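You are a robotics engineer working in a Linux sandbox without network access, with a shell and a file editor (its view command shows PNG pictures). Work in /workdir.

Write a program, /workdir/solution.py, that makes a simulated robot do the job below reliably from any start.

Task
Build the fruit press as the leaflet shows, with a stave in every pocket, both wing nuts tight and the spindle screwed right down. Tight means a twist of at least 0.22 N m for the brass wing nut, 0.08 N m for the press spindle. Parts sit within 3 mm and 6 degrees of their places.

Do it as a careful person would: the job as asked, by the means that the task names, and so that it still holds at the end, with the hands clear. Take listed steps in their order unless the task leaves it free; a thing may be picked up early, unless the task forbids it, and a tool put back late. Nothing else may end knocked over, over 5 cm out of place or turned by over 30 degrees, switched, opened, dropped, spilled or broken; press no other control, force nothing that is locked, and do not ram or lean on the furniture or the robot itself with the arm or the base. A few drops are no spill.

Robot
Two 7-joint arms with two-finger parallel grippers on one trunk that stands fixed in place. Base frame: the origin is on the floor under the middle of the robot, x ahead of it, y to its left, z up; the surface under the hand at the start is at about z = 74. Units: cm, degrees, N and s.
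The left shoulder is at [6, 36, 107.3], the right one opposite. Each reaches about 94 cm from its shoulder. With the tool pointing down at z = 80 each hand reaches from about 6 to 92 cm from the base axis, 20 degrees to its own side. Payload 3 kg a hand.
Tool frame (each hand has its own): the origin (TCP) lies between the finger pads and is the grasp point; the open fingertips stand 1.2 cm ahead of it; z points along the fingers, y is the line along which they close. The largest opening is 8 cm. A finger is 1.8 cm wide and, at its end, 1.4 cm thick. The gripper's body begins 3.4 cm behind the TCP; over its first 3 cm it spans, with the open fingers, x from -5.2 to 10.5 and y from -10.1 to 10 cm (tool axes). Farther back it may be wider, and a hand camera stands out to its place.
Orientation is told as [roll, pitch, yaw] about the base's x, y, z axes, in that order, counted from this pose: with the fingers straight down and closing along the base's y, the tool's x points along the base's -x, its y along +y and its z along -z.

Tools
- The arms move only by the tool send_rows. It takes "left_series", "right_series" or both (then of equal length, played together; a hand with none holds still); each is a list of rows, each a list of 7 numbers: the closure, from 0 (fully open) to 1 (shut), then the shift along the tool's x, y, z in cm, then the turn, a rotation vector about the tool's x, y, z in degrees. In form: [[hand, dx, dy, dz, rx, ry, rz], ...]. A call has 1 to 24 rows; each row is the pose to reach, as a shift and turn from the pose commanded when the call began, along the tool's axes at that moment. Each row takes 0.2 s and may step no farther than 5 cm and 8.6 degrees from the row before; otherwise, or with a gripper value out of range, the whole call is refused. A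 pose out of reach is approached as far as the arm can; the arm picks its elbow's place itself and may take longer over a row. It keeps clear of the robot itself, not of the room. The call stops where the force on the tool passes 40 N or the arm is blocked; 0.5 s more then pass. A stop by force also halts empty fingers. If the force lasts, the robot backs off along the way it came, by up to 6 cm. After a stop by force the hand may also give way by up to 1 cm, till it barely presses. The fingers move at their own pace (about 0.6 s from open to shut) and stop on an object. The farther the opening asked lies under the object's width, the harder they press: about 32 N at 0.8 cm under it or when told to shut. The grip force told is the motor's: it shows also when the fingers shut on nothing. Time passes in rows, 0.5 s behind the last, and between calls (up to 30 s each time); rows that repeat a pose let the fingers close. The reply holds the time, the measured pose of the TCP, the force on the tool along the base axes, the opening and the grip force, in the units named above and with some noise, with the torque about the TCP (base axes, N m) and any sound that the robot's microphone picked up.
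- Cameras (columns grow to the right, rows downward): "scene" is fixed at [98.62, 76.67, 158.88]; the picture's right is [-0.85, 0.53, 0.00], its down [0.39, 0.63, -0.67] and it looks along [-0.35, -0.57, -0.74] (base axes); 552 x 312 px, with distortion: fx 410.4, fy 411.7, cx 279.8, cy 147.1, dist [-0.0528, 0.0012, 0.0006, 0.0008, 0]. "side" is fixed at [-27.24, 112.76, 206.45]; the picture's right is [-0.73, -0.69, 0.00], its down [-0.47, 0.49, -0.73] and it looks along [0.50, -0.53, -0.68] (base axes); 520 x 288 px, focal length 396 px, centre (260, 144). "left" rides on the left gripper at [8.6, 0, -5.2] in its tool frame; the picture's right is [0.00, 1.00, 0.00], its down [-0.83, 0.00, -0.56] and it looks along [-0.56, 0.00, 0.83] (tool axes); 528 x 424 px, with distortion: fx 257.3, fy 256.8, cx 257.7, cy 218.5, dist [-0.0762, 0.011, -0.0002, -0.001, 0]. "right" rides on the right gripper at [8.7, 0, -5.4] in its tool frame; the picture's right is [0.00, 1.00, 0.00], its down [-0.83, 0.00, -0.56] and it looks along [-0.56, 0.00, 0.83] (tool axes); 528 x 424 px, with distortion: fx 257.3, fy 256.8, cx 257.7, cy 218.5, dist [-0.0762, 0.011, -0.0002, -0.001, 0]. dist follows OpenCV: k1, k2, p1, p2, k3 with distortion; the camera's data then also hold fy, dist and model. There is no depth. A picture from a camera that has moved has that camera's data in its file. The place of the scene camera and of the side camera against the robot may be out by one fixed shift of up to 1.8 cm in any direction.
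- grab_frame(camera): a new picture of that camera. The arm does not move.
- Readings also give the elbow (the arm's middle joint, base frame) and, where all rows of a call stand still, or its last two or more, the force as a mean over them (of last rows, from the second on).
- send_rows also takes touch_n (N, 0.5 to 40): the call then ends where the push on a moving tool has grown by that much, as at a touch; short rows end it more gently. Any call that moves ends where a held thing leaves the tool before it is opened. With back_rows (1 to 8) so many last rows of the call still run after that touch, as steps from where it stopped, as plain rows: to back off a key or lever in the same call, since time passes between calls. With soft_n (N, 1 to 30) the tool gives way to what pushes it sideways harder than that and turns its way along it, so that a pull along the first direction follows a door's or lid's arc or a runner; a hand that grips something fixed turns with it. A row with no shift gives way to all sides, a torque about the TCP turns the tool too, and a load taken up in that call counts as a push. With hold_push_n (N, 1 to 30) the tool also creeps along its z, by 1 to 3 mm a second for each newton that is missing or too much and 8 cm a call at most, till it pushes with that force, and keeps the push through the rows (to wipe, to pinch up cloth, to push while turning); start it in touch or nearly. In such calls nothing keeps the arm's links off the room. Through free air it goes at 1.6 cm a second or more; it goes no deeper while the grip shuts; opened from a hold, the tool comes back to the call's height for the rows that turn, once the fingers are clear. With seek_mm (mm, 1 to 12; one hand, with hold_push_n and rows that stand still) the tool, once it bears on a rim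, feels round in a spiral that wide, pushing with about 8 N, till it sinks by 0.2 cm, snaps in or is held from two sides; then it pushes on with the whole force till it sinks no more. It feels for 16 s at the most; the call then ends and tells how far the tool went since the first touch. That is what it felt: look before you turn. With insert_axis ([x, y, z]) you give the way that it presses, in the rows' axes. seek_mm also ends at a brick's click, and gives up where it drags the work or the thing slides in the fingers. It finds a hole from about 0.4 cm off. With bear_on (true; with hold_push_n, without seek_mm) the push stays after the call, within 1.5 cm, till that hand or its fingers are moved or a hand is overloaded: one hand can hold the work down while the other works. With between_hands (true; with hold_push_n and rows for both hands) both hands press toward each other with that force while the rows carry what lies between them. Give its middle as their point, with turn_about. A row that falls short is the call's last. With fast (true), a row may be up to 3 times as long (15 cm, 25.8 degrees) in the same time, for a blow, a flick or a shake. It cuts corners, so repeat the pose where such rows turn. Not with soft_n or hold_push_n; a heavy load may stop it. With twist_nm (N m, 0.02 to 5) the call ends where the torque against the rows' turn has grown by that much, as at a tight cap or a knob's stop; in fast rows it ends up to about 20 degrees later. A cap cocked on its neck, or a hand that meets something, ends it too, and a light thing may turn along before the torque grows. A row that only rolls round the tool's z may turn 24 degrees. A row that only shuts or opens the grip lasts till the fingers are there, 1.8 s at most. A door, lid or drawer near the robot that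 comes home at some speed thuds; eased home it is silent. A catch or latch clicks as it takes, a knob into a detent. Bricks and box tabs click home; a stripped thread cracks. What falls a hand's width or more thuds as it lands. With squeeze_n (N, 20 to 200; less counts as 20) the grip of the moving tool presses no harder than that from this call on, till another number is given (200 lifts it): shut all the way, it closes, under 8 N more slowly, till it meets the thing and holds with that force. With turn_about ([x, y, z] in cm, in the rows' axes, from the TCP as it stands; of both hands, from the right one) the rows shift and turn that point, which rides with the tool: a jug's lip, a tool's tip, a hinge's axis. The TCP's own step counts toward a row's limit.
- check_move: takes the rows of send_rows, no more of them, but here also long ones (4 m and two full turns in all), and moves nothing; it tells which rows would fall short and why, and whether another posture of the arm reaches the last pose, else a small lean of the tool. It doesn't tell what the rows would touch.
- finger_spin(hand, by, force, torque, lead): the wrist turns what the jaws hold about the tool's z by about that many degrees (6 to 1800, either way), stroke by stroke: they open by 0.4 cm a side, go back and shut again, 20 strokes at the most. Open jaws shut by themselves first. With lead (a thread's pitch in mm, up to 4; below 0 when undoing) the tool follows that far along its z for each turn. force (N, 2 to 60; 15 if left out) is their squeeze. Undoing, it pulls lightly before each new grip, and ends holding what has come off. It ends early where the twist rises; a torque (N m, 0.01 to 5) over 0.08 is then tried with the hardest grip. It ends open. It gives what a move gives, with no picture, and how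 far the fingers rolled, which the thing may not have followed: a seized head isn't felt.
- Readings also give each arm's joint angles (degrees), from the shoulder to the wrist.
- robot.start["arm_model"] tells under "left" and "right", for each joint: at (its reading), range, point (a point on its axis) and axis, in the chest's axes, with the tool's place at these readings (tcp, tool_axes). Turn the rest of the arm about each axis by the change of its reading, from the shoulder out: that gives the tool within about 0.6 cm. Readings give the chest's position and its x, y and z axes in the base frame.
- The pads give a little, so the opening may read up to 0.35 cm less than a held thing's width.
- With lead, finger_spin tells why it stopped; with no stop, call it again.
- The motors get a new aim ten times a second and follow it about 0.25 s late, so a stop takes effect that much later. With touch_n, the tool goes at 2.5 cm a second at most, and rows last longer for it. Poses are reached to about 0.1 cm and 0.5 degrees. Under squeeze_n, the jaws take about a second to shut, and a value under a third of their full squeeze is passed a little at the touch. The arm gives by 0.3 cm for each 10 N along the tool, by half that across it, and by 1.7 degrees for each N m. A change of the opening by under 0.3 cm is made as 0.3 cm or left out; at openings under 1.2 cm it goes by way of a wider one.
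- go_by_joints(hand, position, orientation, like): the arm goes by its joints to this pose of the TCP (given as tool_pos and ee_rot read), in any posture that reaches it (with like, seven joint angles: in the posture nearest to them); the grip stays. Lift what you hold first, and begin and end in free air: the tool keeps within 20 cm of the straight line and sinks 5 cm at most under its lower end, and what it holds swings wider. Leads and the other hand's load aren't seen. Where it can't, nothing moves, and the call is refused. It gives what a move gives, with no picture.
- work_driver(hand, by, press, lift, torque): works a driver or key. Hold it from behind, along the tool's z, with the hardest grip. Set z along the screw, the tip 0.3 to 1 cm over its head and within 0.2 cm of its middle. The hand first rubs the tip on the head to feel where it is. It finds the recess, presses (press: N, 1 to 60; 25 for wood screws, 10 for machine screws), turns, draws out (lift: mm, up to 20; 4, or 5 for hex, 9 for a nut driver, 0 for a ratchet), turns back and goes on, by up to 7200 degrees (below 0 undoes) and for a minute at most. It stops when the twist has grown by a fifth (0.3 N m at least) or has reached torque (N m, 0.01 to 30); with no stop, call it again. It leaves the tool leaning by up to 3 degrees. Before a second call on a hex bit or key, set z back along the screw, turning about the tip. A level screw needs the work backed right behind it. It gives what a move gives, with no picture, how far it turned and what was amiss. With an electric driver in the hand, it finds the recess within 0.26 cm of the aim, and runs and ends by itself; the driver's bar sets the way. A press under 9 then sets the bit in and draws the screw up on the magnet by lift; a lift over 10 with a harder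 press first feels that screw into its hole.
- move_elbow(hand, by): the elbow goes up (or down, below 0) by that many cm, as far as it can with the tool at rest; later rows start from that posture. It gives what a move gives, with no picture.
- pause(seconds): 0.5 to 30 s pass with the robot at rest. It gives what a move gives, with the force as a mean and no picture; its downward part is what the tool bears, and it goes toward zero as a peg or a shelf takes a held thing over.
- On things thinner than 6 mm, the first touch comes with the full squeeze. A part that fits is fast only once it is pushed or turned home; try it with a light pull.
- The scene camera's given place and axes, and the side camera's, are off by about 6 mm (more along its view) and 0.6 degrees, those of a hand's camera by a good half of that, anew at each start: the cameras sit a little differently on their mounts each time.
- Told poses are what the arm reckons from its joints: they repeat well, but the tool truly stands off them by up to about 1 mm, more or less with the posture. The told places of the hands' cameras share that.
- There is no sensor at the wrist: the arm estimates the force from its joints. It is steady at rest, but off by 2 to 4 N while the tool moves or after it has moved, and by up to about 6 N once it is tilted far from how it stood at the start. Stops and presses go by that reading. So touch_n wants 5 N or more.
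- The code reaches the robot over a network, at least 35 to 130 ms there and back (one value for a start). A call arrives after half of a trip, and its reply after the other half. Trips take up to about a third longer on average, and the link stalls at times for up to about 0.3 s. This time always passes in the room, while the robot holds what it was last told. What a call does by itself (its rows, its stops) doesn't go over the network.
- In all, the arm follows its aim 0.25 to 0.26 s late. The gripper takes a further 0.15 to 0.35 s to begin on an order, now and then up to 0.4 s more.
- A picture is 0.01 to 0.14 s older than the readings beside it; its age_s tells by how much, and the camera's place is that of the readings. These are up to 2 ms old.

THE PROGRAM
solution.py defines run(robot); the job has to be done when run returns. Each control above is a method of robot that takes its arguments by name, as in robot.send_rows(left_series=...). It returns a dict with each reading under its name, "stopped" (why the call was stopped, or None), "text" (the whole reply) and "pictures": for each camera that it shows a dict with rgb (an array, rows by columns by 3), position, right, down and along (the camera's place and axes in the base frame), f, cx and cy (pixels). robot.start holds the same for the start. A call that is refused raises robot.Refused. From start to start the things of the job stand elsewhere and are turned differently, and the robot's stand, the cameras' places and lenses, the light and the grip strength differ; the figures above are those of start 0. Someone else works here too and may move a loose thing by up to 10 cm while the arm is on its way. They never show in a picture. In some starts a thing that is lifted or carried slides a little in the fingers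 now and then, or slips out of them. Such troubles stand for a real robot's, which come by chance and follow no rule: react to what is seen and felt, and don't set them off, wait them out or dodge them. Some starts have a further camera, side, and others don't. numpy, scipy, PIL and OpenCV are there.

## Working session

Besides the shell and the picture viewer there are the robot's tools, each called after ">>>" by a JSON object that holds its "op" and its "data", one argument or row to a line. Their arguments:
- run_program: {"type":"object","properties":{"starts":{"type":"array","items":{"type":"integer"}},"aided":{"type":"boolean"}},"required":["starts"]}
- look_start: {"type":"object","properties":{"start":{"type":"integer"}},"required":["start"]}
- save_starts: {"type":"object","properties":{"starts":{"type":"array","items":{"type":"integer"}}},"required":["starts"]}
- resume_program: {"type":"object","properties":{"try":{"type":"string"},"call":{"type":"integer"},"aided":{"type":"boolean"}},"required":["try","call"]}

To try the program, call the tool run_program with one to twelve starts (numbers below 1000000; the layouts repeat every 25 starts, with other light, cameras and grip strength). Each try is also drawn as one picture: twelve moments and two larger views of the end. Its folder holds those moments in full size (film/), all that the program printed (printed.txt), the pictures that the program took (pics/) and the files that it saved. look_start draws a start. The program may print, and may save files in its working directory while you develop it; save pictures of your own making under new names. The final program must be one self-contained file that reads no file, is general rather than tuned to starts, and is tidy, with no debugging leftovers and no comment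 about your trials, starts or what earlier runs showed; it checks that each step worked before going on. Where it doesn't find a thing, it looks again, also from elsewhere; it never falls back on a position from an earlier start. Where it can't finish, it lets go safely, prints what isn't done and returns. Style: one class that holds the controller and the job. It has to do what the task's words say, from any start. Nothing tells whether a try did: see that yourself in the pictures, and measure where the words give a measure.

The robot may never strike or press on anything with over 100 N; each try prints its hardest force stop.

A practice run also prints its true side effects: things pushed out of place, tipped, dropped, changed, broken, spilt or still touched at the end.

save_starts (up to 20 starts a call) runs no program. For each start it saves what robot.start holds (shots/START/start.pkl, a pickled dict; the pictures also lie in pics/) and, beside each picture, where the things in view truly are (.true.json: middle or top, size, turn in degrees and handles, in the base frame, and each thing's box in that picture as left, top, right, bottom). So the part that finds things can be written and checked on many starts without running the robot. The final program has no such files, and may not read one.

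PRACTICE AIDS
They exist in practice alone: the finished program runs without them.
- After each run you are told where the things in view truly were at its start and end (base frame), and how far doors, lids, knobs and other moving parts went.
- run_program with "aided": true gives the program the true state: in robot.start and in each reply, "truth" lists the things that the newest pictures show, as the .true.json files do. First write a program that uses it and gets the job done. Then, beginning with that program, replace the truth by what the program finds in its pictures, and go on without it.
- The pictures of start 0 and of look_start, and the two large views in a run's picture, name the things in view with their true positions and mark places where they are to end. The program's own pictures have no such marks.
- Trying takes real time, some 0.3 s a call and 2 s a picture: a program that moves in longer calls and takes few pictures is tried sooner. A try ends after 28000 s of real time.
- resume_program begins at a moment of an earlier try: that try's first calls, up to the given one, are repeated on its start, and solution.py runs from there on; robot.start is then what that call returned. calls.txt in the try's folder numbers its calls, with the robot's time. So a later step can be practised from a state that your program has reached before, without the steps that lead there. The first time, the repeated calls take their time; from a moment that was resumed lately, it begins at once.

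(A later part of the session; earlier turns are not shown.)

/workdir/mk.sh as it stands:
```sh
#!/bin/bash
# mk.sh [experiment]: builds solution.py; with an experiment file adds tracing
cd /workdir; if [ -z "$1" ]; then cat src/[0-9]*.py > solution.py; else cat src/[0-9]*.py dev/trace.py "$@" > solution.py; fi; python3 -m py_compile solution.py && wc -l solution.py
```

>>> {"op": "run_program", "data": {
  "starts": [198,205,206,207,208,209,210,211,212,213,214,215],
  "aided": true
}}

```text
start 198: the program ran to its end; ended at 1386 s after 811 calls; force stops 0; side effects: none; picture: runs/073_start198/film.png
truly, at the start (base frame, cm): press pan middle [70.7, 3.3, 81.7], turned 115.0 degrees; drain plate middle [50.9, 7.4, 75.3], turned -99.0 degrees; beech stave middle [50.5, 43.2, 79.0], turned -76.0 degrees; beech stave middle [51.8, 37.9, 79.0], turned -76.0 degrees; beech stave middle [53.1, 32.7, 79.0], turned -76.0 degrees; beech stave middle [54.4, 27.4, 79.0], turned -76.0 degrees; beech stave middle [55.3, 44.4, 79.0], turned -76.0 degrees; beech stave middle [56.6, 39.1, 79.0], turned -76.0 degrees; beech stave middle [58.0, 33.9, 79.0], turned -76.0 degrees; beech stave middle [59.3, 28.7, 79.0], turned -76.0 degrees; beech stave middle [60.2, 45.6, 79.0], turned -76.0 degrees; beech stave middle [61.5, 40.4, 79.0], turned -76.0 degrees; beech stave middle [62.8, 35.1, 79.0], turned -76.0 degrees; beech stave middle [64.1, 29.9, 79.0], turned -76.0 degrees; red hoop middle [73.8, -27.2, 74.8], turned -58.0 degrees; pressure plate middle [80.9, 33.1, 76.7], turned 68.0 degrees
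truly, at the end (base frame, cm): press pan middle [66.8, 1.6, 81.7], turned 114.0 degrees; drain plate middle [65.7, 1.1, 78.3], turned -75.0 degrees; beech stave middle [64.8, 6.2, 81.5], turned 9.0 degrees; beech stave middle [67.5, 6.0, 81.5], turned -21.0 degrees; beech stave middle [69.8, 4.4, 81.5], turned -50.0 degrees; beech stave middle [70.9, 1.9, 81.5], turned -81.0 degrees; beech stave middle [70.6, -0.7, 81.5], turned -111.0 degrees; beech stave middle [69.0, -3.0, 81.5], turned -141.0 degrees; beech stave middle [66.5, -4.1, 81.5], turned 9.0 degrees; beech stave middle [63.9, -3.8, 81.5], turned -21.0 degrees; beech stave middle [61.7, -2.3, 81.5], turned -51.0 degrees; beech stave middle [60.5, 0.3, 81.5], turned -80.0 degrees; beech stave middle [60.8, 2.9, 81.5], turned -110.0 degrees; beech stave middle [62.4, 5.2, 81.5], turned -141.0 degrees; red hoop middle [65.7, 1.1, 85.4], turned 115.0 degrees; pressure plate middle [65.6, 1.1, 82.3], turned 18.0 degrees
INJECT beam 0
Trouble: the beam is not seen in its place.
The press is built.

start 205: the program ran to its end; ended at 1347 s after 819 calls; force stops 0; side effects: none; picture: runs/073_start205/film.png
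truly, at the start (base frame, cm): press pan middle [50.7, 12.6, 81.7], turned -170.0 degrees; drain plate middle [68.1, 31.5, 75.3], turned 149.0 degrees; beech stave middle [41.9, 43.2, 79.0], turned -70.0 degrees; beech stave middle [43.8, 38.1, 79.0], turned -70.0 degrees; beech stave middle [45.6, 33.0, 79.0], turned -70.0 degrees; beech stave middle [47.4, 27.9, 79.0], turned -70.0 degrees; beech stave middle [46.7, 44.8, 79.0], turned -70.0 degrees; beech stave middle [48.5, 39.8, 79.0], turned -70.0 degrees; beech stave middle [50.3, 34.7, 79.0], turned -70.0 degrees; beech stave middle [52.1, 29.6, 79.0], turned -70.0 degrees; beech stave middle [51.4, 46.5, 79.0], turned -70.0 degrees; beech stave middle [53.2, 41.5, 79.0], turned -70.0 degrees; beech stave middle [55.0, 36.4, 79.0], turned -70.0 degrees; beech stave middle [56.8, 31.3, 79.0], turned -70.0 degrees; red hoop middle [63.1, -14.5, 74.8], turned 92.0 degrees; pressure plate middle [70.5, 45.3, 76.7], turned 161.0 degrees
truly, at the end (base frame, cm): press pan middle [50.7, 12.7, 81.7], turned -170.0 degrees; drain plate middle [50.9, 11.5, 78.3], turned 157.0 degrees; beech stave middle [45.7, 11.9, 81.5], turned -95.0 degrees; beech stave middle [46.6, 14.5, 81.5], turned -124.0 degrees; beech stave middle [48.6, 16.2, 81.5], turned -155.0 degrees; beech stave middle [51.4, 16.7, 81.5], turned -5.0 degrees; beech stave middle [53.9, 15.8, 81.5], turned -35.0 degrees; beech stave middle [55.7, 13.8, 81.5], turned -65.0 degrees; beech stave middle [56.1, 11.1, 81.5], turned -95.0 degrees; beech stave middle [55.2, 8.5, 81.5], turned -125.0 degrees; beech stave middle [53.1, 6.7, 81.5], turned -155.0 degrees; beech stave middle [50.5, 6.3, 81.5], turned -5.0 degrees; beech stave middle [47.9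, 7.2, 81.5], turned -35.0 degrees; beech stave middle [46.2, 9.2, 81.5], turned -65.0 degrees; red hoop middle [50.9, 11.5, 85.4], turned -169.0 degrees; pressure plate middle [51.0, 11.5, 82.3], turned 155.0 degrees
The press is built.

start 206: the program ran to its end; ended at 545 s after 299 calls; force stops 0; side effects: none; picture: runs/073_start206/film.png
truly, at the start (base frame, cm): press pan middle [73.1, 3.0, 81.7], turned -173.0 degrees; drain plate middle [92.8, 23.5, 75.3], turned 108.0 degrees; beech stave middle [60.6, 43.3, 79.0], turned -99.0 degrees; beech stave middle [59.7, 38.0, 79.0], turned -99.0 degrees; beech stave middle [58.9, 32.6, 79.0], turned -99.0 degrees; beech stave middle [58.1, 27.3, 79.0], turned -99.0 degrees; beech stave middle [65.5, 42.6, 79.0], turned -99.0 degrees; beech stave middle [64.7, 37.2, 79.0], turned -99.0 degrees; beech stave middle [63.9, 31.9, 79.0], turned -99.0 degrees; beech stave middle [63.1, 26.5, 79.0], turned -99.0 degrees; beech stave middle [70.4, 41.8, 79.0], turned -99.0 degrees; beech stave middle [69.6, 36.5, 79.0], turned -99.0 degrees; beech stave middle [68.8, 31.1, 79.0], turned -99.0 degrees; beech stave middle [68.0, 25.8, 79.0], turned -99.0 degrees; red hoop middle [88.0, -27.2, 74.8], turned 41.0 degrees; pressure plate middle [89.3, 48.9, 76.7], turned -32.0 degrees
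truly, at the end (base frame, cm): press pan middle [65.1, 5.6, 81.7], turned 129.0 degrees; drain plate middle [92.8, 23.5, 75.3], turned 108.0 degrees; beech stave middle [60.6, 43.3, 79.0], turned -99.0 degrees; beech stave middle [59.7, 38.0, 79.0], turned -99.0 degrees; beech stave middle [58.9, 32.6, 79.0], turned -99.0 degrees; beech stave middle [58.1, 27.3, 79.0], turned -99.0 degrees; beech stave middle [65.5, 42.6, 79.0], turned -99.0 degrees; beech stave middle [64.7, 37.2, 79.0], turned -99.0 degrees; beech stave middle [63.9, 31.9, 79.0], turned -99.0 degrees; beech stave middle [63.1, 26.5, 79.0], turned -99.0 degrees; beech stave middle [70.4, 41.8, 79.0], turned -99.0 degrees; beech stave middle [69.6, 36.5, 79.0], turned -99.0 degrees; beech stave middle [68.8, 31.1, 79.0], turned -99.0 degrees; beech stave middle [68.0, 25.8, 79.0], turned -99.0 degrees; red hoop middle [88.0, -27.2, 74.8], turned 41.0 degrees; pressure plate middle [89.3, 48.9, 76.7], turned -32.0 degrees
Trouble: the drain is boxed in.
Trouble: the drain is boxed in.
Trouble: the drain is boxed in.
Trouble: the drain is boxed in.
Trouble: the drain is boxed in.
Trouble: the drain is boxed in.
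Trouble: the drain is boxed in.
Trouble: the drain is boxed in.
Trouble: the drain is boxed in.
Not done: drain, stave 1, stave 2, stave 3, stave 4, stave 5, stave 6, stave 7, stave 8, stave 9, stave 10, stave 11, stave 12, hoop, plate, beam, fir

start 207: the program ran to its end; ended at 1350 s after 807 calls; force stops 0; side effects: none; picture: runs/073_start207/film.png
truly, at the start (base frame, cm): press pan middle [66.7, 11.0, 81.7], turned -3.0 degrees; drain plate middle [81.3, 40.0, 75.3], turned 168.0 degrees; beech stave middle [57.5, 52.8, 79.0], turned -108.0 degrees; beech stave middle [55.8, 47.7, 79.0], turned -108.0 degrees; beech stave middle [54.1, 42.6, 79.0], turned -108.0 degrees; beech stave middle [52.4, 37.4, 79.0], turned -108.0 degrees; beech stave middle [62.3, 51.2, 79.0], turned -108.0 degrees; beech stave middle [60.6, 46.1, 79.0], turned -108.0 degrees; beech stave middle [58.9, 41.0, 79.0], turned -108.0 degrees; beech stave middle [57.2, 35.9, 79.0], turned -108.0 degrees; beech stave middle [67.0, 49.7, 79.0], turned -108.0 degrees; beech stave middle [65.3, 44.5, 79.0], turned -108.0 degrees; beech stave middle [63.6, 39.4, 79.0], turned -108.0 degrees; beech stave middle [61.9, 34.3, 79.0], turned -108.0 degrees; red hoop middle [81.0, -9.2, 74.8], turned -80.0 degrees; pressure plate middle [73.1, 63.6, 76.7], turned -73.0 degrees
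truly, at the end (base frame, cm): press pan middle [61.3, 9.4, 81.7], turned -40.0 degrees; drain plate middle [62.2, 10.3, 78.3], turned 127.0 degrees; beech stave middle [65.1, 6.0, 81.5], turned -145.0 degrees; beech stave middle [62.5, 5.1, 81.5], turned 5.0 degrees; beech stave middle [59.9, 5.6, 81.5], turned -25.0 degrees; beech stave middle [57.8, 7.3, 81.5], turned -55.0 degrees; beech stave middle [56.9, 9.9, 81.5], turned -85.0 degrees; beech stave middle [57.4, 12.6, 81.5], turned -116.0 degrees; beech stave middle [59.1, 14.6, 81.5], turned -146.0 degrees; beech stave middle [61.7, 15.6, 81.5], turned 4.0 degrees; beech stave middle [64.4, 15.0, 81.5], turned -26.0 degrees; beech stave middle [66.4, 13.3, 81.5], turned -56.0 degrees; beech stave middle [67.4, 10.7, 81.5], turned -85.0 degrees; beech stave middle [66.9, 8.0, 81.5], turned -115.0 degrees; red hoop middle [62.2, 10.4, 85.4], turned -40.0 degrees; pressure plate middle [62.1, 10.3, 82.3], turned -129.0 degrees
The press is built.

start 208: the program ran to its end; ended at 1499 s after 899 calls; force stops 0; side effects: none; picture: runs/073_start208/film.png
truly, at the start (base frame, cm): press pan middle [79.1, 12.5, 81.7], turned -6.0 degrees; drain plate middle [76.2, 31.6, 75.3], turned -3.0 degrees; beech stave middle [57.4, 44.4, 79.0], turned -87.0 degrees; beech stave middle [57.7, 39.0, 79.0], turned -87.0 degrees; beech stave middle [58.0, 33.6, 79.0], turned -87.0 degrees; beech stave middle [58.2, 28.2, 79.0], turned -87.0 degrees; beech stave middle [62.4, 44.6, 79.0], turned -87.0 degrees; beech stave middle [62.7, 39.2, 79.0], turned -87.0 degrees; beech stave middle [63.0, 33.8, 79.0], turned -87.0 degrees; beech stave middle [63.2, 28.5, 79.0], turned -87.0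 degrees; beech stave middle [67.4, 44.9, 79.0], turned -87.0 degrees; beech stave middle [67.7, 39.5, 79.0], turned -87.0 degrees; beech stave middle [68.0, 34.1, 79.0], turned -87.0 degrees; beech stave middle [68.2, 28.7, 79.0], turned -87.0 degrees; red hoop middle [79.8, -18.8, 74.8], turned -90.0 degrees; pressure plate middle [80.5, 44.4, 76.7], turned 5.0 degrees
truly, at the end (base frame, cm): press pan middle [64.2, 11.0, 81.7], turned -45.0 degrees; drain plate middle [65.1, 11.8, 78.3], turned 71.0 degrees; beech stave middle [67.6, 7.3, 81.5], turned -150.0 degrees; beech stave middle [65.1, 6.6, 81.5], turned 0.0 degrees; beech stave middle [62.4, 7.3, 81.5], turned -30.0 degrees; beech stave middle [60.5, 9.2, 81.5], turned -60.0 degrees; beech stave middle [59.8, 11.9, 81.5], turned -91.0 degrees; beech stave middle [60.5, 14.5, 81.5], turned -120.0 degrees; beech stave middle [62.4, 16.4, 81.5], turned -150.0 degrees; beech stave middle [65.0, 17.1, 81.5], turned 0.0 degrees; beech stave middle [67.7, 16.3, 81.5], turned -30.0 degrees; beech stave middle [69.6, 14.4, 81.5], turned -60.0 degrees; beech stave middle [70.3, 11.8, 81.5], turned -90.0 degrees; beech stave middle [69.6, 9.2, 81.5], turned -120.0 degrees; red hoop middle [65.1, 11.9, 85.4], turned -46.0 degrees; pressure plate middle [65.0, 11.8, 82.3], turned -40.0 degrees
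INJECT beam 0
Trouble: the stave 8 slipped out of the fingers.
Trouble: the beam is not seen in its place.
The press is built.

start 209: the program ran to its end; ended at 1294 s after 782 calls; force stops 0; side effects: none; picture: runs/073_start209/film.png
truly, at the start (base frame, cm): press pan middle [61.9, -0.5, 81.7], turned -33.0 degrees; drain plate middle [78.7, 22.9, 75.3], turned -98.0 degrees; beech stave middle [51.0, 41.9, 79.0], turned -91.0 degrees; beech stave middle [50.9, 36.5, 79.0], turned -91.0 degrees; beech stave middle [50.8, 31.1, 79.0], turned -91.0 degrees; beech stave middle [50.7, 25.7, 79.0], turned -91.0 degrees; beech stave middle [56.0, 41.9, 79.0], turned -91.0 degrees; beech stave middle [55.9, 36.5, 79.0], turned -91.0 degrees; beech stave middle [55.8, 31.1, 79.0], turned -91.0 degrees; beech stave middle [55.7, 25.7, 79.0], turned -91.0 degrees; beech stave middle [61.0, 41.8, 79.0], turned -91.0 degrees; beech stave middle [60.9, 36.4, 79.0], turned -91.0 degrees; beech stave middle [60.8, 31.0, 79.0], turned -91.0 degrees; beech stave middle [60.7, 25.6, 79.0], turned -91.0 degrees; red hoop middle [76.5, -27.6, 74.8], turned -127.0 degrees; pressure plate middle [80.2, 39.4, 76.7], turned 139.0 degrees
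truly, at the end (base frame, cm): press pan middle [61.9, -0.6, 81.7], turned -33.0 degrees; drain plate middle [62.6, 0.4, 78.3], turned -116.0 degrees; beech stave middle [66.1, -3.5, 81.5], turned -138.0 degrees; beech stave middle [63.7, -4.7, 81.5], turned 12.0 degrees; beech stave middle [61.0, -4.6, 81.5], turned -18.0 degrees; beech stave middle [58.7, -3.1, 81.5], turned -48.0 degrees; beech stave middle [57.4, -0.7, 81.5], turned -78.0 degrees; beech stave middle [57.6, 2.1, 81.5], turned -108.0 degrees; beech stave middle [59.0, 4.3, 81.5], turned -138.0 degrees; beech stave middle [61.4, 5.5, 81.5], turned -167.0 degrees; beech stave middle [64.1, 5.4, 81.5], turned -18.0 degrees; beech stave middle [66.4, 3.9, 81.5], turned -48.0 degrees; beech stave middle [67.7, 1.6, 81.5], turned -78.0 degrees; beech stave middle [67.6, -1.2, 81.5], turned -108.0 degrees; red hoop middle [62.6, 0.4, 85.4], turned 148.0 degrees; pressure plate middle [62.6, 0.4, 82.3], turned 93.0 degrees
Trouble: the second nut slipped out of the fingers.
Trouble: the spindle is not where it was seen.
The press is built.

start 210: the program ran to its end; ended at 1406 s after 835 calls; force stops 0; side effects: none; picture: runs/073_start210/film.png
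truly, at the start (base frame, cm): press pan middle [80.3, 1.7, 81.7], turned -106.0 degrees; drain plate middle [83.2, 35.4, 75.3], turned -53.0 degrees; beech stave middle [59.6, 45.6, 79.0], turned -80.0 degrees; beech stave middle [60.5, 40.3, 79.0], turned -80.0 degrees; beech stave middle [61.5, 35.0, 79.0], turned -80.0 degrees; beech stave middle [62.4, 29.7, 79.0], turned -80.0 degrees; beech stave middle [64.5, 46.5, 79.0], turned -80.0 degrees; beech stave middle [65.5, 41.2, 79.0], turned -80.0 degrees; beech stave middle [66.4, 35.9, 79.0], turned -80.0 degrees; beech stave middle [67.3, 30.5, 79.0], turned -80.0 degrees; beech stave middle [69.4, 47.4, 79.0], turned -80.0 degrees; beech stave middle [70.4, 42.0, 79.0], turned -80.0 degrees; beech stave middle [71.3, 36.7, 79.0], turned -80.0 degrees; beech stave middle [72.3, 31.4, 79.0], turned -80.0 degrees; red hoop middle [84.8, -23.9, 74.8], turned -89.0 degrees; pressure plate middle [88.6, 50.0, 76.7], turned 11.0 degrees
truly, at the end (base frame, cm): press pan middle [61.8, 3.1, 81.7], turned -78.0 degrees; drain plate middle [63.0, 3.5, 78.3], turned 34.0 degrees; beech stave middle [62.7, -1.9, 81.5], turned -3.0 degrees; beech stave middle [60.1, -1.0, 81.5], turned -33.0 degrees; beech stave middle [58.3, 1.0, 81.5], turned -63.0 degrees; beech stave middle [57.8, 3.7, 81.5], turned -93.0 degrees; beech stave middle [58.6, 6.2, 81.5], turned -123.0 degrees; beech stave middle [60.6, 8.0, 81.5], turned -153.0 degrees; beech stave middle [67.7, 5.7, 81.5], turned -63.0 degrees; beech stave middle [68.2, 3.1, 81.5], turned -93.0 degrees; beech stave middle [67.4, 0.5, 81.5], turned -122.0 degrees; beech stave middle [65.4, -1.3, 81.5], turned -153.0 degrees; red hoop middle [63.0, 3.4, 85.4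], turned 102.0 degrees; pressure plate middle [62.9, 3.4, 82.3], turned -54.0 degrees; press crossbar middle [63.0, 3.3, 88.4], turned -78.0 degrees; brass wing nut middle [65.2, -7.4, 89.6], turned 180.0 degrees
Trouble: the plate is not where it was seen.
The press is built.

start 211: the program ran to its end; ended at 1407 s after 852 calls; force stops 0; side effects: none; picture: runs/073_start211/film.png
truly, at the start (base frame, cm): press pan middle [79.6, 11.2, 81.7], turned 2.0 degrees; drain plate middle [92.3, 34.9, 75.3], turned -69.0 degrees; beech stave middle [64.7, 44.2, 79.0], turned -82.0 degrees; beech stave middle [65.5, 38.8, 79.0], turned -82.0 degrees; beech stave middle [66.2, 33.5, 79.0], turned -82.0 degrees; beech stave middle [66.9, 28.1, 79.0], turned -82.0 degrees; beech stave middle [69.7, 44.8, 79.0], turned -82.0 degrees; beech stave middle [70.4, 39.5, 79.0], turned -82.0 degrees; beech stave middle [71.1, 34.1, 79.0], turned -82.0 degrees; beech stave middle [71.9, 28.8, 79.0], turned -82.0 degrees; beech stave middle [74.7, 45.5, 79.0], turned -82.0 degrees; beech stave middle [75.4, 40.2, 79.0], turned -82.0 degrees; beech stave middle [76.1, 34.8, 79.0], turned -82.0 degrees; beech stave middle [76.8, 29.5, 79.0], turned -82.0 degrees; red hoop middle [91.2, -16.2, 74.8], turned -120.0 degrees; pressure plate middle [91.5, 60.5, 76.7], turned 133.0 degrees
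truly, at the end (base frame, cm): press pan middle [66.4, 7.5, 81.7], turned -55.0 degrees; drain plate middle [67.5, 8.2, 78.3], turned -19.0 degrees; beech stave middle [69.2, 3.2, 81.5], turned -160.0 degrees; beech stave middle [66.5, 3.0, 81.5], turned -11.0 degrees; beech stave middle [64.0, 4.2, 81.5], turned -40.0 degrees; beech stave middle [62.5, 6.4, 81.5], turned -70.0 degrees; beech stave middle [62.3, 9.2, 81.5], turned -100.0 degrees; beech stave middle [63.4, 11.6, 81.5], turned -130.0 degrees; beech stave middle [65.6, 13.1, 81.5], turned 20.0 degrees; beech stave middle [68.4, 13.4, 81.5], turned -10.0 degrees; beech stave middle [70.8, 12.1, 81.5], turned -40.0 degrees; beech stave middle [72.4, 9.9, 81.5], turned -70.0 degrees; beech stave middle [72.6, 7.2, 81.5], turned -100.0 degrees; beech stave middle [71.4, 4.8, 81.5], turned -130.0 degrees; red hoop middle [67.5, 8.3, 85.4], turned -55.0 degrees; pressure plate middle [67.4, 8.2, 82.3], turned 168.0 degrees
The press is built.

start 212: the program ran to its end; ended at 1475 s after 898 calls; force stops 0; side effects: none; picture: runs/073_start212/film.png
truly, at the start (base frame, cm): press pan middle [72.3, 15.6, 81.7], turned 92.0 degrees; drain plate middle [89.1, 27.4, 75.3], turned 89.0 degrees; beech stave middle [60.3, 52.1, 79.0], turned -77.0 degrees; beech stave middle [61.5, 46.9, 79.0], turned -77.0 degrees; beech stave middle [62.7, 41.6, 79.0], turned -77.0 degrees; beech stave middle [63.8, 36.3, 79.0], turned -77.0 degrees; beech stave middle [65.1, 53.3, 79.0], turned -77.0 degrees; beech stave middle [66.3, 48.0, 79.0], turned -77.0 degrees; beech stave middle [67.5, 42.7, 79.0], turned -77.0 degrees; beech stave middle [68.7, 37.5, 79.0], turned -77.0 degrees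; beech stave middle [70.0, 54.4, 79.0], turned -77.0 degrees; beech stave middle [71.2, 49.1, 79.0], turned -77.0 degrees; beech stave middle [72.4, 43.8, 79.0], turned -77.0 degrees; beech stave middle [73.6, 38.6, 79.0], turned -77.0 degrees; red hoop middle [80.6, -11.8, 74.8], turned 146.0 degrees; pressure plate middle [90.3, 49.9, 76.7], turned 36.0 degrees
truly, at the end (base frame, cm): press pan middle [64.7, 11.8, 81.7], turned 120.0 degrees; drain plate middle [63.7, 11.1, 78.3], turned -166.0 degrees; beech stave middle [62.3, 16.2, 81.5], turned 15.0 degrees; beech stave middle [65.0, 16.2, 81.5], turned -15.0 degrees; beech stave middle [67.3, 14.9, 81.5], turned -45.0 degrees; beech stave middle [68.7, 12.5, 81.5], turned -75.0 degrees; beech stave middle [68.7, 9.8, 81.5], turned -105.0 degrees; beech stave middle [67.4, 7.4, 81.5], turned -135.0 degrees; beech stave middle [65.0, 6.1, 81.5], turned 15.0 degrees; beech stave middle [62.3, 6.1, 81.5], turned -15.0 degrees; beech stave middle [59.9, 7.5, 81.5], turned -45.0 degrees; beech stave middle [58.6, 9.8, 81.5], turned -75.0 degrees; beech stave middle [58.6, 12.5, 81.5], turned -105.0 degrees; beech stave middle [60.0, 14.9, 81.5], turned -135.0 degrees; red hoop middle [63.7, 11.1, 85.4], turned 119.0 degrees; pressure plate middle [63.8, 11.2, 82.3], turned 81.0 degrees
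The press is built.

start 213: the program ran to its end; ended at 1655 s after 967 calls; force stops 0; side effects: none; picture: runs/073_start213/film.png
truly, at the start (base frame, cm): press pan middle [65.4, 3.1, 81.7], turned 67.0 degrees; drain plate middle [86.2, -6.1, 75.3], turned 101.0 degrees; beech stave middle [62.0, 43.8, 79.0], turned -80.0 degrees; beech stave middle [63.0, 38.5, 79.0], turned -80.0 degrees; beech stave middle [63.9, 33.1, 79.0], turned -80.0 degrees; beech stave middle [64.9, 27.8, 79.0], turned -80.0 degrees; beech stave middle [66.9, 44.7, 79.0], turned -80.0 degrees; beech stave middle [67.9, 39.3, 79.0], turned -80.0 degrees; beech stave middle [68.8, 34.0, 79.0], turned -80.0 degrees; beech stave middle [69.8, 28.7, 79.0], turned -80.0 degrees; beech stave middle [71.9, 45.5, 79.0], turned -80.0 degrees; beech stave middle [72.8, 40.2, 79.0], turned -80.0 degrees; beech stave middle [73.8, 34.9, 79.0], turned -80.0 degrees; beech stave middle [74.7, 29.6, 79.0], turned -80.0 degrees; red hoop middle [83.4, -25.4, 74.8], turned 57.0 degrees; pressure plate middle [94.1, 38.0, 76.7], turned -101.0 degrees
truly, at the end (base frame, cm): press pan middle [59.1, 1.0, 81.7], turned 69.0 degrees; drain plate middle [58.1, 1.4, 78.3], turned 16.0 degrees; beech stave middle [62.8, 3.5, 81.5], turned -66.0 degrees; beech stave middle [63.2, 0.8, 81.5], turned -96.0 degrees; beech stave middle [62.3, -1.6, 81.5], turned -126.0 degrees; beech stave middle [60.1, -3.4, 81.5], turned -156.0 degrees; beech stave middle [57.5, -3.8, 81.5], turned -6.0 degrees; beech stave middle [54.9, -2.8, 81.5], turned -36.0 degrees; beech stave middle [53.3, -0.7, 81.5], turned -66.0 degrees; beech stave middle [52.8, 2.0, 81.5], turned -96.0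 degrees; beech stave middle [61.1, 5.6, 81.5], turned -36.0 degrees; beech stave middle [53.8, 4.5, 81.5], turned -126.0 degrees; beech stave middle [55.9, 6.2, 81.5], turned -156.0 degrees; beech stave middle [58.6, 6.6, 81.5], turned -6.0 degrees; red hoop middle [58.1, 1.4, 85.4], turned 69.0 degrees; pressure plate middle [57.9, 1.5, 82.3], turned -33.0 degrees
INJECT beam 0
Trouble: the stave 4 slipped out of the fingers.
Trouble: the stave 12 slipped out of the fingers.
Trouble: the beam is not seen in its place.
The press is built.

start 214: the program ran to its end; ended at 1379 s after 836 calls; force stops 0; side effects: none; picture: runs/073_start214/film.png
truly, at the start (base frame, cm): press pan middle [83.4, 5.1, 81.7], turned -100.0 degrees; drain plate middle [82.6, 31.9, 75.3], turned 42.0 degrees; beech stave middle [59.6, 44.9, 79.0], turned -96.0 degrees; beech stave middle [59.1, 39.5, 79.0], turned -96.0 degrees; beech stave middle [58.6, 34.1, 79.0], turned -96.0 degrees; beech stave middle [58.0, 28.7, 79.0], turned -96.0 degrees; beech stave middle [64.6, 44.4, 79.0], turned -96.0 degrees; beech stave middle [64.1, 39.0, 79.0], turned -96.0 degrees; beech stave middle [63.5, 33.6, 79.0], turned -96.0 degrees; beech stave middle [63.0, 28.2, 79.0], turned -96.0 degrees; beech stave middle [69.6, 43.9, 79.0], turned -96.0 degrees; beech stave middle [69.0, 38.5, 79.0], turned -96.0 degrees; beech stave middle [68.5, 33.1, 79.0], turned -96.0 degrees; beech stave middle [68.0, 27.8, 79.0], turned -96.0 degrees; red hoop middle [83.5, -19.2, 74.8], turned 80.0 degrees; pressure plate middle [90.0, 46.7, 76.7], turned -56.0 degrees
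truly, at the end (base frame, cm): press pan middle [64.3, 9.7, 81.7], turned -54.0 degrees; drain plate middle [65.3, 10.3, 78.3], turned 5.0 degrees; beech stave middle [67.2, 5.5, 81.5], turned -158.0 degrees; beech stave middle [64.5, 5.2, 81.5], turned -9.0 degrees; beech stave middle [62.0, 6.3, 81.5], turned -38.0 degrees; beech stave middle [60.4, 8.4, 81.5], turned -68.0 degrees; beech stave middle [60.1, 11.2, 81.5], turned -98.0 degrees; beech stave middle [61.2, 13.7, 81.5], turned -128.0 degrees; beech stave middle [63.4, 15.3, 81.5], turned 21.0 degrees; beech stave middle [66.1, 15.6, 81.5], turned -9.0 degrees; beech stave middle [68.6, 14.4, 81.5], turned -39.0 degrees; beech stave middle [70.1, 12.3, 81.5], turned -69.0 degrees; beech stave middle [70.5, 9.6, 81.5], turned -99.0 degrees; beech stave middle [69.4, 7.1, 81.5], turned -129.0 degrees; red hoop middle [65.3, 10.4, 85.4], turned 127.0 degrees; pressure plate middle [65.3, 10.2, 82.3], turned -109.0 degrees
Trouble: the plate is not where it was seen.
The press is built.

start 215: the program ran to its end; ended at 1304 s after 800 calls; force stops 0; side effects: none; picture: runs/073_start215/film.png
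truly, at the start (base frame, cm): press pan middle [67.3, 8.0, 81.7], turned -19.0 degrees; drain plate middle [81.1, 27.9, 75.3], turned 109.0 degrees; beech stave middle [55.2, 43.4, 79.0], turned -80.0 degrees; beech stave middle [56.2, 38.1, 79.0], turned -80.0 degrees; beech stave middle [57.1, 32.8, 79.0], turned -80.0 degrees; beech stave middle [58.1, 27.5, 79.0], turned -80.0 degrees; beech stave middle [60.1, 44.3, 79.0], turned -80.0 degrees; beech stave middle [61.1, 39.0, 79.0], turned -80.0 degrees; beech stave middle [62.1, 33.7, 79.0], turned -80.0 degrees; beech stave middle [63.0, 28.4, 79.0], turned -80.0 degrees; beech stave middle [65.1, 45.2, 79.0], turned -80.0 degrees; beech stave middle [66.0, 39.9, 79.0], turned -80.0 degrees; beech stave middle [67.0, 34.6, 79.0], turned -80.0 degrees; beech stave middle [67.9, 29.3, 79.0], turned -80.0 degrees; red hoop middle [82.6, -26.5, 74.8], turned 100.0 degrees; pressure plate middle [82.3, 43.4, 76.7], turned -51.0 degrees
truly, at the end (base frame, cm): press pan middle [62.4, 6.8, 81.7], turned -39.0 degrees; drain plate middle [63.2, 7.7, 78.3], turned 70.0 degrees; beech stave middle [66.2, 3.5, 81.5], turned -144.0 degrees; beech stave middle [63.7, 2.5, 81.5], turned 6.0 degrees; beech stave middle [61.0, 3.0, 81.5], turned -24.0 degrees; beech stave middle [59.0, 4.7, 81.5], turned -54.0 degrees; beech stave middle [58.0, 7.2, 81.5], turned -85.0 degrees; beech stave middle [58.4, 9.9, 81.5], turned -114.0 degrees; beech stave middle [60.1, 12.0, 81.5], turned -144.0 degrees; beech stave middle [62.7, 12.9, 81.5], turned 6.0 degrees; beech stave middle [65.4, 12.5, 81.5], turned -25.0 degrees; beech stave middle [67.5, 10.8, 81.5], turned -54.0 degrees; beech stave middle [68.4, 8.2, 81.5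], turned -84.0 degrees; beech stave middle [67.9, 5.5, 81.5], turned -114.0 degrees; red hoop middle [63.3, 7.8, 85.4], turned 140.0 degrees; pressure plate middle [63.3, 7.9, 82.3], turned -76.0 degrees
Trouble: the spindle is not where it was seen.
The press is built.
```

```bash
cd /workdir && ./mk.sh && grep -v "fit share" runs/073_start206/log.txt | cut -c1-200 | sed -n 1,30p; echo; grep -v "fit share" runs/067_start181/log.txt | cut -c1-200 | grep -A8 "fit_part ('drain" ; sed -n 1,103p src/4_room.py; cat tmp/dry.py
```

```text
1980 solution.py
===== survey () c 0 t 0.0 v 0
== STATE survey after call 30
===== prepare_pan () c 30 t 51.1 v 9
    pan True [72.56  1.78 74.    6.54  0.  ]
    lower left 0.02 err [-0.04  0.  ] [ 0.06  0.08 -0.14] c40 t68.4 l [ 72.52   1.78  78.67 -38.6    0.1 ] F[-1.0, -0.6, -0.8] M[0.13, -0.11, -0.08] gap 3.16
    pan True [ 64.25   4.76  74.   -38.62   0.  ]
    pan True [ 64.39   5.48  74.   -38.62   0.  ]
    lower left 0.01 err [0.1  0.02] [-0.01  0.1   0.02] c64 t118.1 l [ 64.49   5.5   78.66 -83.6    0.1 ] F[-0.9, -1.8, -0.6] M[0.25, -0.15, -0.02] gap 3.25
    pan True [ 63.61   4.47  74.   -50.85   0.  ]
    pan True [ 64.19   4.76  74.   -50.78   0.  ]
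    pan True [ 64.2    4.8   74.   -50.77   0.  ]
== STATE prepare_pan after call 147
===== lay_out () c 147 t 264.4 v 37
== STATE lay_out after call 147
===== fit_part ('drain',) c 147 t 264.4 v 37
  DRAG drain at [92.99 23.45 74.    0.    0.  ] NONE
Trouble: the drain is boxed in.
  DRAG drain at [92.96 23.46 74.    0.    0.  ] NONE
Trouble: the drain is boxed in.
  DRAG drain at [92.99 23.47 74.    0.    0.  ] NONE
Trouble: the drain is boxed in.
  DRAG drain at [92.96 23.45 74.    0.    0.  ] NONE
Trouble: the drain is boxed in.
  DRAG drain at [92.97 23.43 74.    0.    0.  ] NONE
Trouble: the drain is boxed in.
  DRAG drain at [92.97 23.45 74.    0.    0.  ] NONE
Trouble: the drain is boxed in.
  DRAG drain at [92.98 23.45 74.    0.    0.  ] NONE
Trouble: the drain is boxed in.
  DRAG drain at [92.96 23.45 74.    0.    0.  ] NONE

===== fit_part ('drain',) c 120 t 210.1 v 33
    lower left 0.00 err [-0.03  0.  ] [-0.  -0.1 -0. ] c128 t232.7 l [  92.74   23.52   76.1  -180.     36.1 ] F[0.6, -0.4, -0.5] M[-0.08, 0.11, 0.25] gap 5.58
    grip 3.53
  took drain cost 4.7 at [92.77 23.52 74.    0.    0.  ] c131 t236.4 l [  92.78   23.52   79.05 -179.96   35.7 ] F[0.5, -0.1, -0.4] M[-0.14, 0.17, 0.17] gap 3.53
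    lower left 0.83 err [-0.01  0.  ] [-0.02  0.13 -0.04] c134 t246.0 l [ 66.85  60.61  76.13 -30.04  36.2 ] F[0.2, 0.3, -1.5] M[0.07, -0.03, 0.05] gap 3.53 stop
    lower left 0.00 err [-0.03  0.04] [-0.27 -0.07 -0.  ] c142 t256.6 l [ 66.71  60.66  76.1  -30.     0.28] F[0.9, 0.4, 0.3] M[0.02, 0.08, 0.17] gap 5.61
    grip 3.53
  took drain cost 1.7 at [  66.74   60.62   74.   -210.      0.  ] c145 t259.9 l [ 66.75  60.59  79.03 -30.     0.32] F[0.7, -0.1, -0.8] M[-0.04, 0.11, 0.1] gap 3.53
    hold [-0.08 -0.    2.1 ] [  0.16   0.1  179.29]

# ---------------------------------------------------------------- room for the hands

SHOULDERS = {"left": np.array([6.0, 36.0, 107.3]), "right": np.array([6.0, -36.0, 107.3])}
WRIST_MIDDLE, WRIST_RANGE = {"left": -45.0, "right": 45.0}, 152.0
WRIST_REACH, STROKE_START, STROKE_END, ARM_GIVE = 71.3, 140.0, -110.0, 1.7
ELBOW_UP = [-20, -27, 0, 150, 0, 55, -20]
MAP_CORNER, MAP_CELL, MAP_SHAPE = np.array([10.0, -95.0]), 0.2, (600, 950)
HAND = np.vstack([box_points((-2, -10.1, -5), (2, 10.1, -3.4), 0.55), box_points((-3.2, -10.1, -10), (3.2, 10.1, -5), 0.8),
                  box_points((-5.2, -3, -8), (-3.2, 3, -4.2), 0.7), box_points((3, -2.3, -9), (8.5, 2.3, -5), 0.7),
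                  box_points((8.5, -2.3, -8), (10.6, 2.3, -4), 0.6), box_points((-4, -9.5, -16), (4, 9.5, -10), 0.8),
                  tube_points(4.8, 4.8, -26, -10, spacing=0.8)])
BOWL = np.array([r * heading(angle) - UP * math.sqrt(1 - r * r) for r in np.linspace(0.3, 1, 8) for angle in range(0, 360, 8)])

# The steps aside in which a hole is felt for, and the spots at which a part can be pressed on to drag it.
SEARCH = ((0, 0), (0, 0), (1, 0), (-1, 0), (0, 1), (0, -1), (1, 1), (-1, -1), (1, -1), (-1, 1), (2, 0), (-2, 0), (0, 2), (0, -2))
PRESS_SPOTS = {"nut": [UP], "stave": [UP * z for z in (STAVE / 2, 1.2, STAVE - 1.2)], "beam": [(x, 0, 0) for x in (0, 8, -8)],
               "spindle": [UP * (HANDLE - 1), UP * 3, (3, 0, HANDLE), (-3, 0, HANDLE)],
               **{kind: [radius * heading(angle) for angle in range(0, 360, 45)] for kind, radius in (("drain", 3.3), ("plate", 3.5), ("hoop", 5.6))}}


def cells(points):
    index = np.rint((points[..., :2] - MAP_CORNER) / MAP_CELL).astype(int)
    return index[..., 0].clip(0, MAP_SHAPE[0] - 1), index[..., 1].clip(0, MAP_SHAPE[1] - 1)


def terrain_of(things):
    """Maps of the table: the things' heights with a slim and with a wide margin, and the distance to the nearest."""
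    height = np.zeros(MAP_SHAPE, np.float32)
    for thing in things:
        points = transform(thing.pose, SOLIDS[thing.kind])
        np.maximum.at(height, cells(points), points[:, 2])
    slim, wide = (cv2.dilate(height, cv2.getStructuringElement(cv2.MORPH_ELLIPSE, (n, n))) for n in (3, 15))
    return SimpleNamespace(slim=np.maximum(slim, TABLE), wide=wide, costs={},
                           distance=cv2.distanceTransform(np.uint8(slim == 0), cv2.DIST_L2, 5) * MAP_CELL)


def wrist_of(hand, tool):
    """Where the wrist stands for a tool pose, and how far its last joint is from the middle of its range."""
    along = tool[:3, 2]
    flange = tool[:3, 3] - 20.7 * along
    outward = flange - SHOULDERS[hand]
    outward = unit(outward - along * (outward @ along))
    roll = math.degrees(math.atan2(np.cross(outward, tool[:3, 0]) @ along, -outward @ tool[:3, 0]))
    return flange - 8.8 * outward, wrapped(roll - WRIST_MIDDLE[hand])


def slack(hand, tool):
    """How much farther the arm could stretch at a tool pose; below 0 where it can't take the pose."""
    wrist, roll = wrist_of(hand, tool)
    stretch = np.linalg.norm(wrist - SHOULDERS[hand])
    return WRIST_REACH - stretch if abs(roll) < WRIST_RANGE and stretch > 24 else -99.0


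def within_reach(hand, tool):
    """The tool pose, drawn in towards the shoulder as far as the arm needs it to be."""
    stretch = wrist_of(hand, tool)[0] - SHOULDERS[hand]
    return frame(-stretch * (1, 1, 0) * max(0.0, 1 - WRIST_REACH / np.linalg.norm(stretch))) @ tool


@functools.cache
def hand_points(gap):
    finger = np.vstack([box_points(low, high, 0.45) for low, high in finger_boxes(gap)])
    return np.vstack([finger, finger * (1, -1, 1), HAND])


def forearm_points(hand, tool):
    """Points on the underside of the wrist and forearm, whose place is less certain as the tool leans, above all sideways."""
    wrist = wrist_of(hand, tool)[0]
    forearm = unit(unit(SHOULDERS[hand] - wrist) + (0, SHOULDERS[hand][1] / 300, 0.36))
    along, across = (grid.reshape(-1, 1) for grid in np.meshgrid(np.arange(-4, 21.0), np.arange(-12, 13.0)))
    depth = 5.2 + np.linalg.norm(tool[:2, 2]) * abs(across) / 6 + np.minimum(along, 0) / 2
    radius = 6 + 12 * abs(tool[:3, 2] @ heading(bearing(wrist - SHOULDERS[hand]) + 90))
    return wrist + np.vstack([along * forearm + across * unit(np.cross(tool[:3, 2], forearm)) - depth * UP, BOWL * (radius, radius, 5.2)])


def arm_points(hand, tool, gap):
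    return np.vstack([transform(tool, hand_points(round(gap, 1))), forearm_points(hand, tool)])


def awkwardness(hand, tool, gap, terrain):
    """A cost for putting the hand there from above: high when stretched or close to things, infinite when it can't."""
    key = hand, gap, np.rint(100 * tool).astype(np.int32).tobytes()
    if key not in terrain.costs:
        terrain.costs[key] = effort(hand, tool, gap, terrain)
    return terrain.costs[key]


def effort(hand, tool, gap, terrain):
    spare = slack(hand, tool)
    if spare < 0 or tool[2, 2] > -0.6:
        return math.inf
    points = arm_points(hand, tool, gap)
    at = cells(points)
    if (points[:, 2] - terrain.slim[at]).min() < 0.12:
        return math.inf
    near = (points[:, 2] - terrain.wide[at] < 0.6).sum()
    outward = tool[:3, 2] @ heading(bearing(tool[:3, 3] - SHOULDERS[hand])) if spare > 15 else 0.0
    across = -tool[1, 3] * np.sign(SHOULDERS[hand][1])
    return (0.25 * max(0.0, 4 - spare) + 0.4 * math.log1p(near) + 0.5 * (wrist_of(hand, tool)[1] / WRIST_RANGE) ** 2
            + 4 * max(0.0, outward - 0.45) + max(0.0, across - 5) / 8)


# dry run of the planning from the state after prepare_pan
exec(open('/workdir/dev/off.py').read())
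def dry(f,seed):
    rng=np.random.default_rng(seed)
    b=PressBuilder.__new__(PressBuilder); b.__dict__.update(pickle.load(open(f,'rb'))); log=[]
    for t in b.things.values(): t.misses=[]
    def take(name,plan):
        b.things[name].carrier=None; b.load=SimpleNamespace(name=name,hand=plan.hand,hold=inverse(plan.grasp.tool),grasp=plan.grasp)
    def set_down(goal):
        n=b.load.name; log.append(f'move {n} {b.things[n].pose[:2,3].round()}->{goal[:2,3].round()}'); b.things[n].pose=goal; b.load=None
    def drag(name):
        p=b.plan_drag(name); log.append(f'DRAG {name} {None if p is None else p[2].round()}')
        if p is None: raise RuntimeError('boxed')
        b.shift(name,frame(p[2])@b.things[name].pose)
    def stand(name,base,goals,depth,full):
        g=b.fetch(name,goals); b.load=None; b.note(name,b.things[name].kind,raised(g,depth-full),base); log.append('stand '+base)
    b.take,b.set_down,b.drag_clear,b.stand=take,set_down,drag,stand
    try:
        b.lay_out(); log.append('|')
        for name in SEATS:
            th=b.things[name]
            if th.kind=='stave':
                b.note(name,'stave',b.seats(name)[0],'pan'); continue
            if seed and rng.random()<0.5 and not th.carrier and (name!='spindle' or lean_of(th.pose)>45):
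                T=b.terrain(name)
                for _ in range(30):
                    p=th.pose.copy(); c=p[:3,3]*(1,1,0); q=frame(c+rng.uniform(3,10)*heading(rng.uniform(0,360)))@upright(yaw=rng.uniform(-90,90))@frame(-c)@p
                    P=transform(q,SOLIDS[th.kind])
                    if T.distance[cells(P)].min()>0.8 and P[:,0].min()>b.front and P[:,1].min()>b.sides[0] and P[:,1].max()<b.sides[1]:
                        th.pose=q; log.append(f'[{name} at {q[:2,3].round()}]'); break
            pickle.dump({k:v for k,v in b.__dict__.items() if not callable(v)},open(f'tmp/dry_{os.getpid()}.pkl','wb'))
            if name=='spindle' and lean_of(th.pose)>45: stand(name,'pan',b.spindle_seats('pan',SPINDLE_FOOT),SPINDLE_FOOT,THREAD_DEPTH)
            g=b.fetch(name,b.seats(name),fitting_grasps(th.kind)); b.load=None; b.note(name,th.kind,g,'pan')
    except RuntimeError as e:
        log.append('FAIL '+str(e)); os.rename(f'tmp/dry_{os.getpid()}.pkl',f'tmp/fail_{f.split("/")[1]}_{seed}.pkl')
    return log

a,z=map(int,sys.argv[1:3])
for seed in range(a,z):
  for f in sys.argv[3:]:
    t=time.time(); l=dry(f,seed and seed*1000+int(f.split('start')[1].split('/')[0])); print(f.split('/')[1],seed,f'{time.time()-t:.0f}s','; '.join(l),flush=True)
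```

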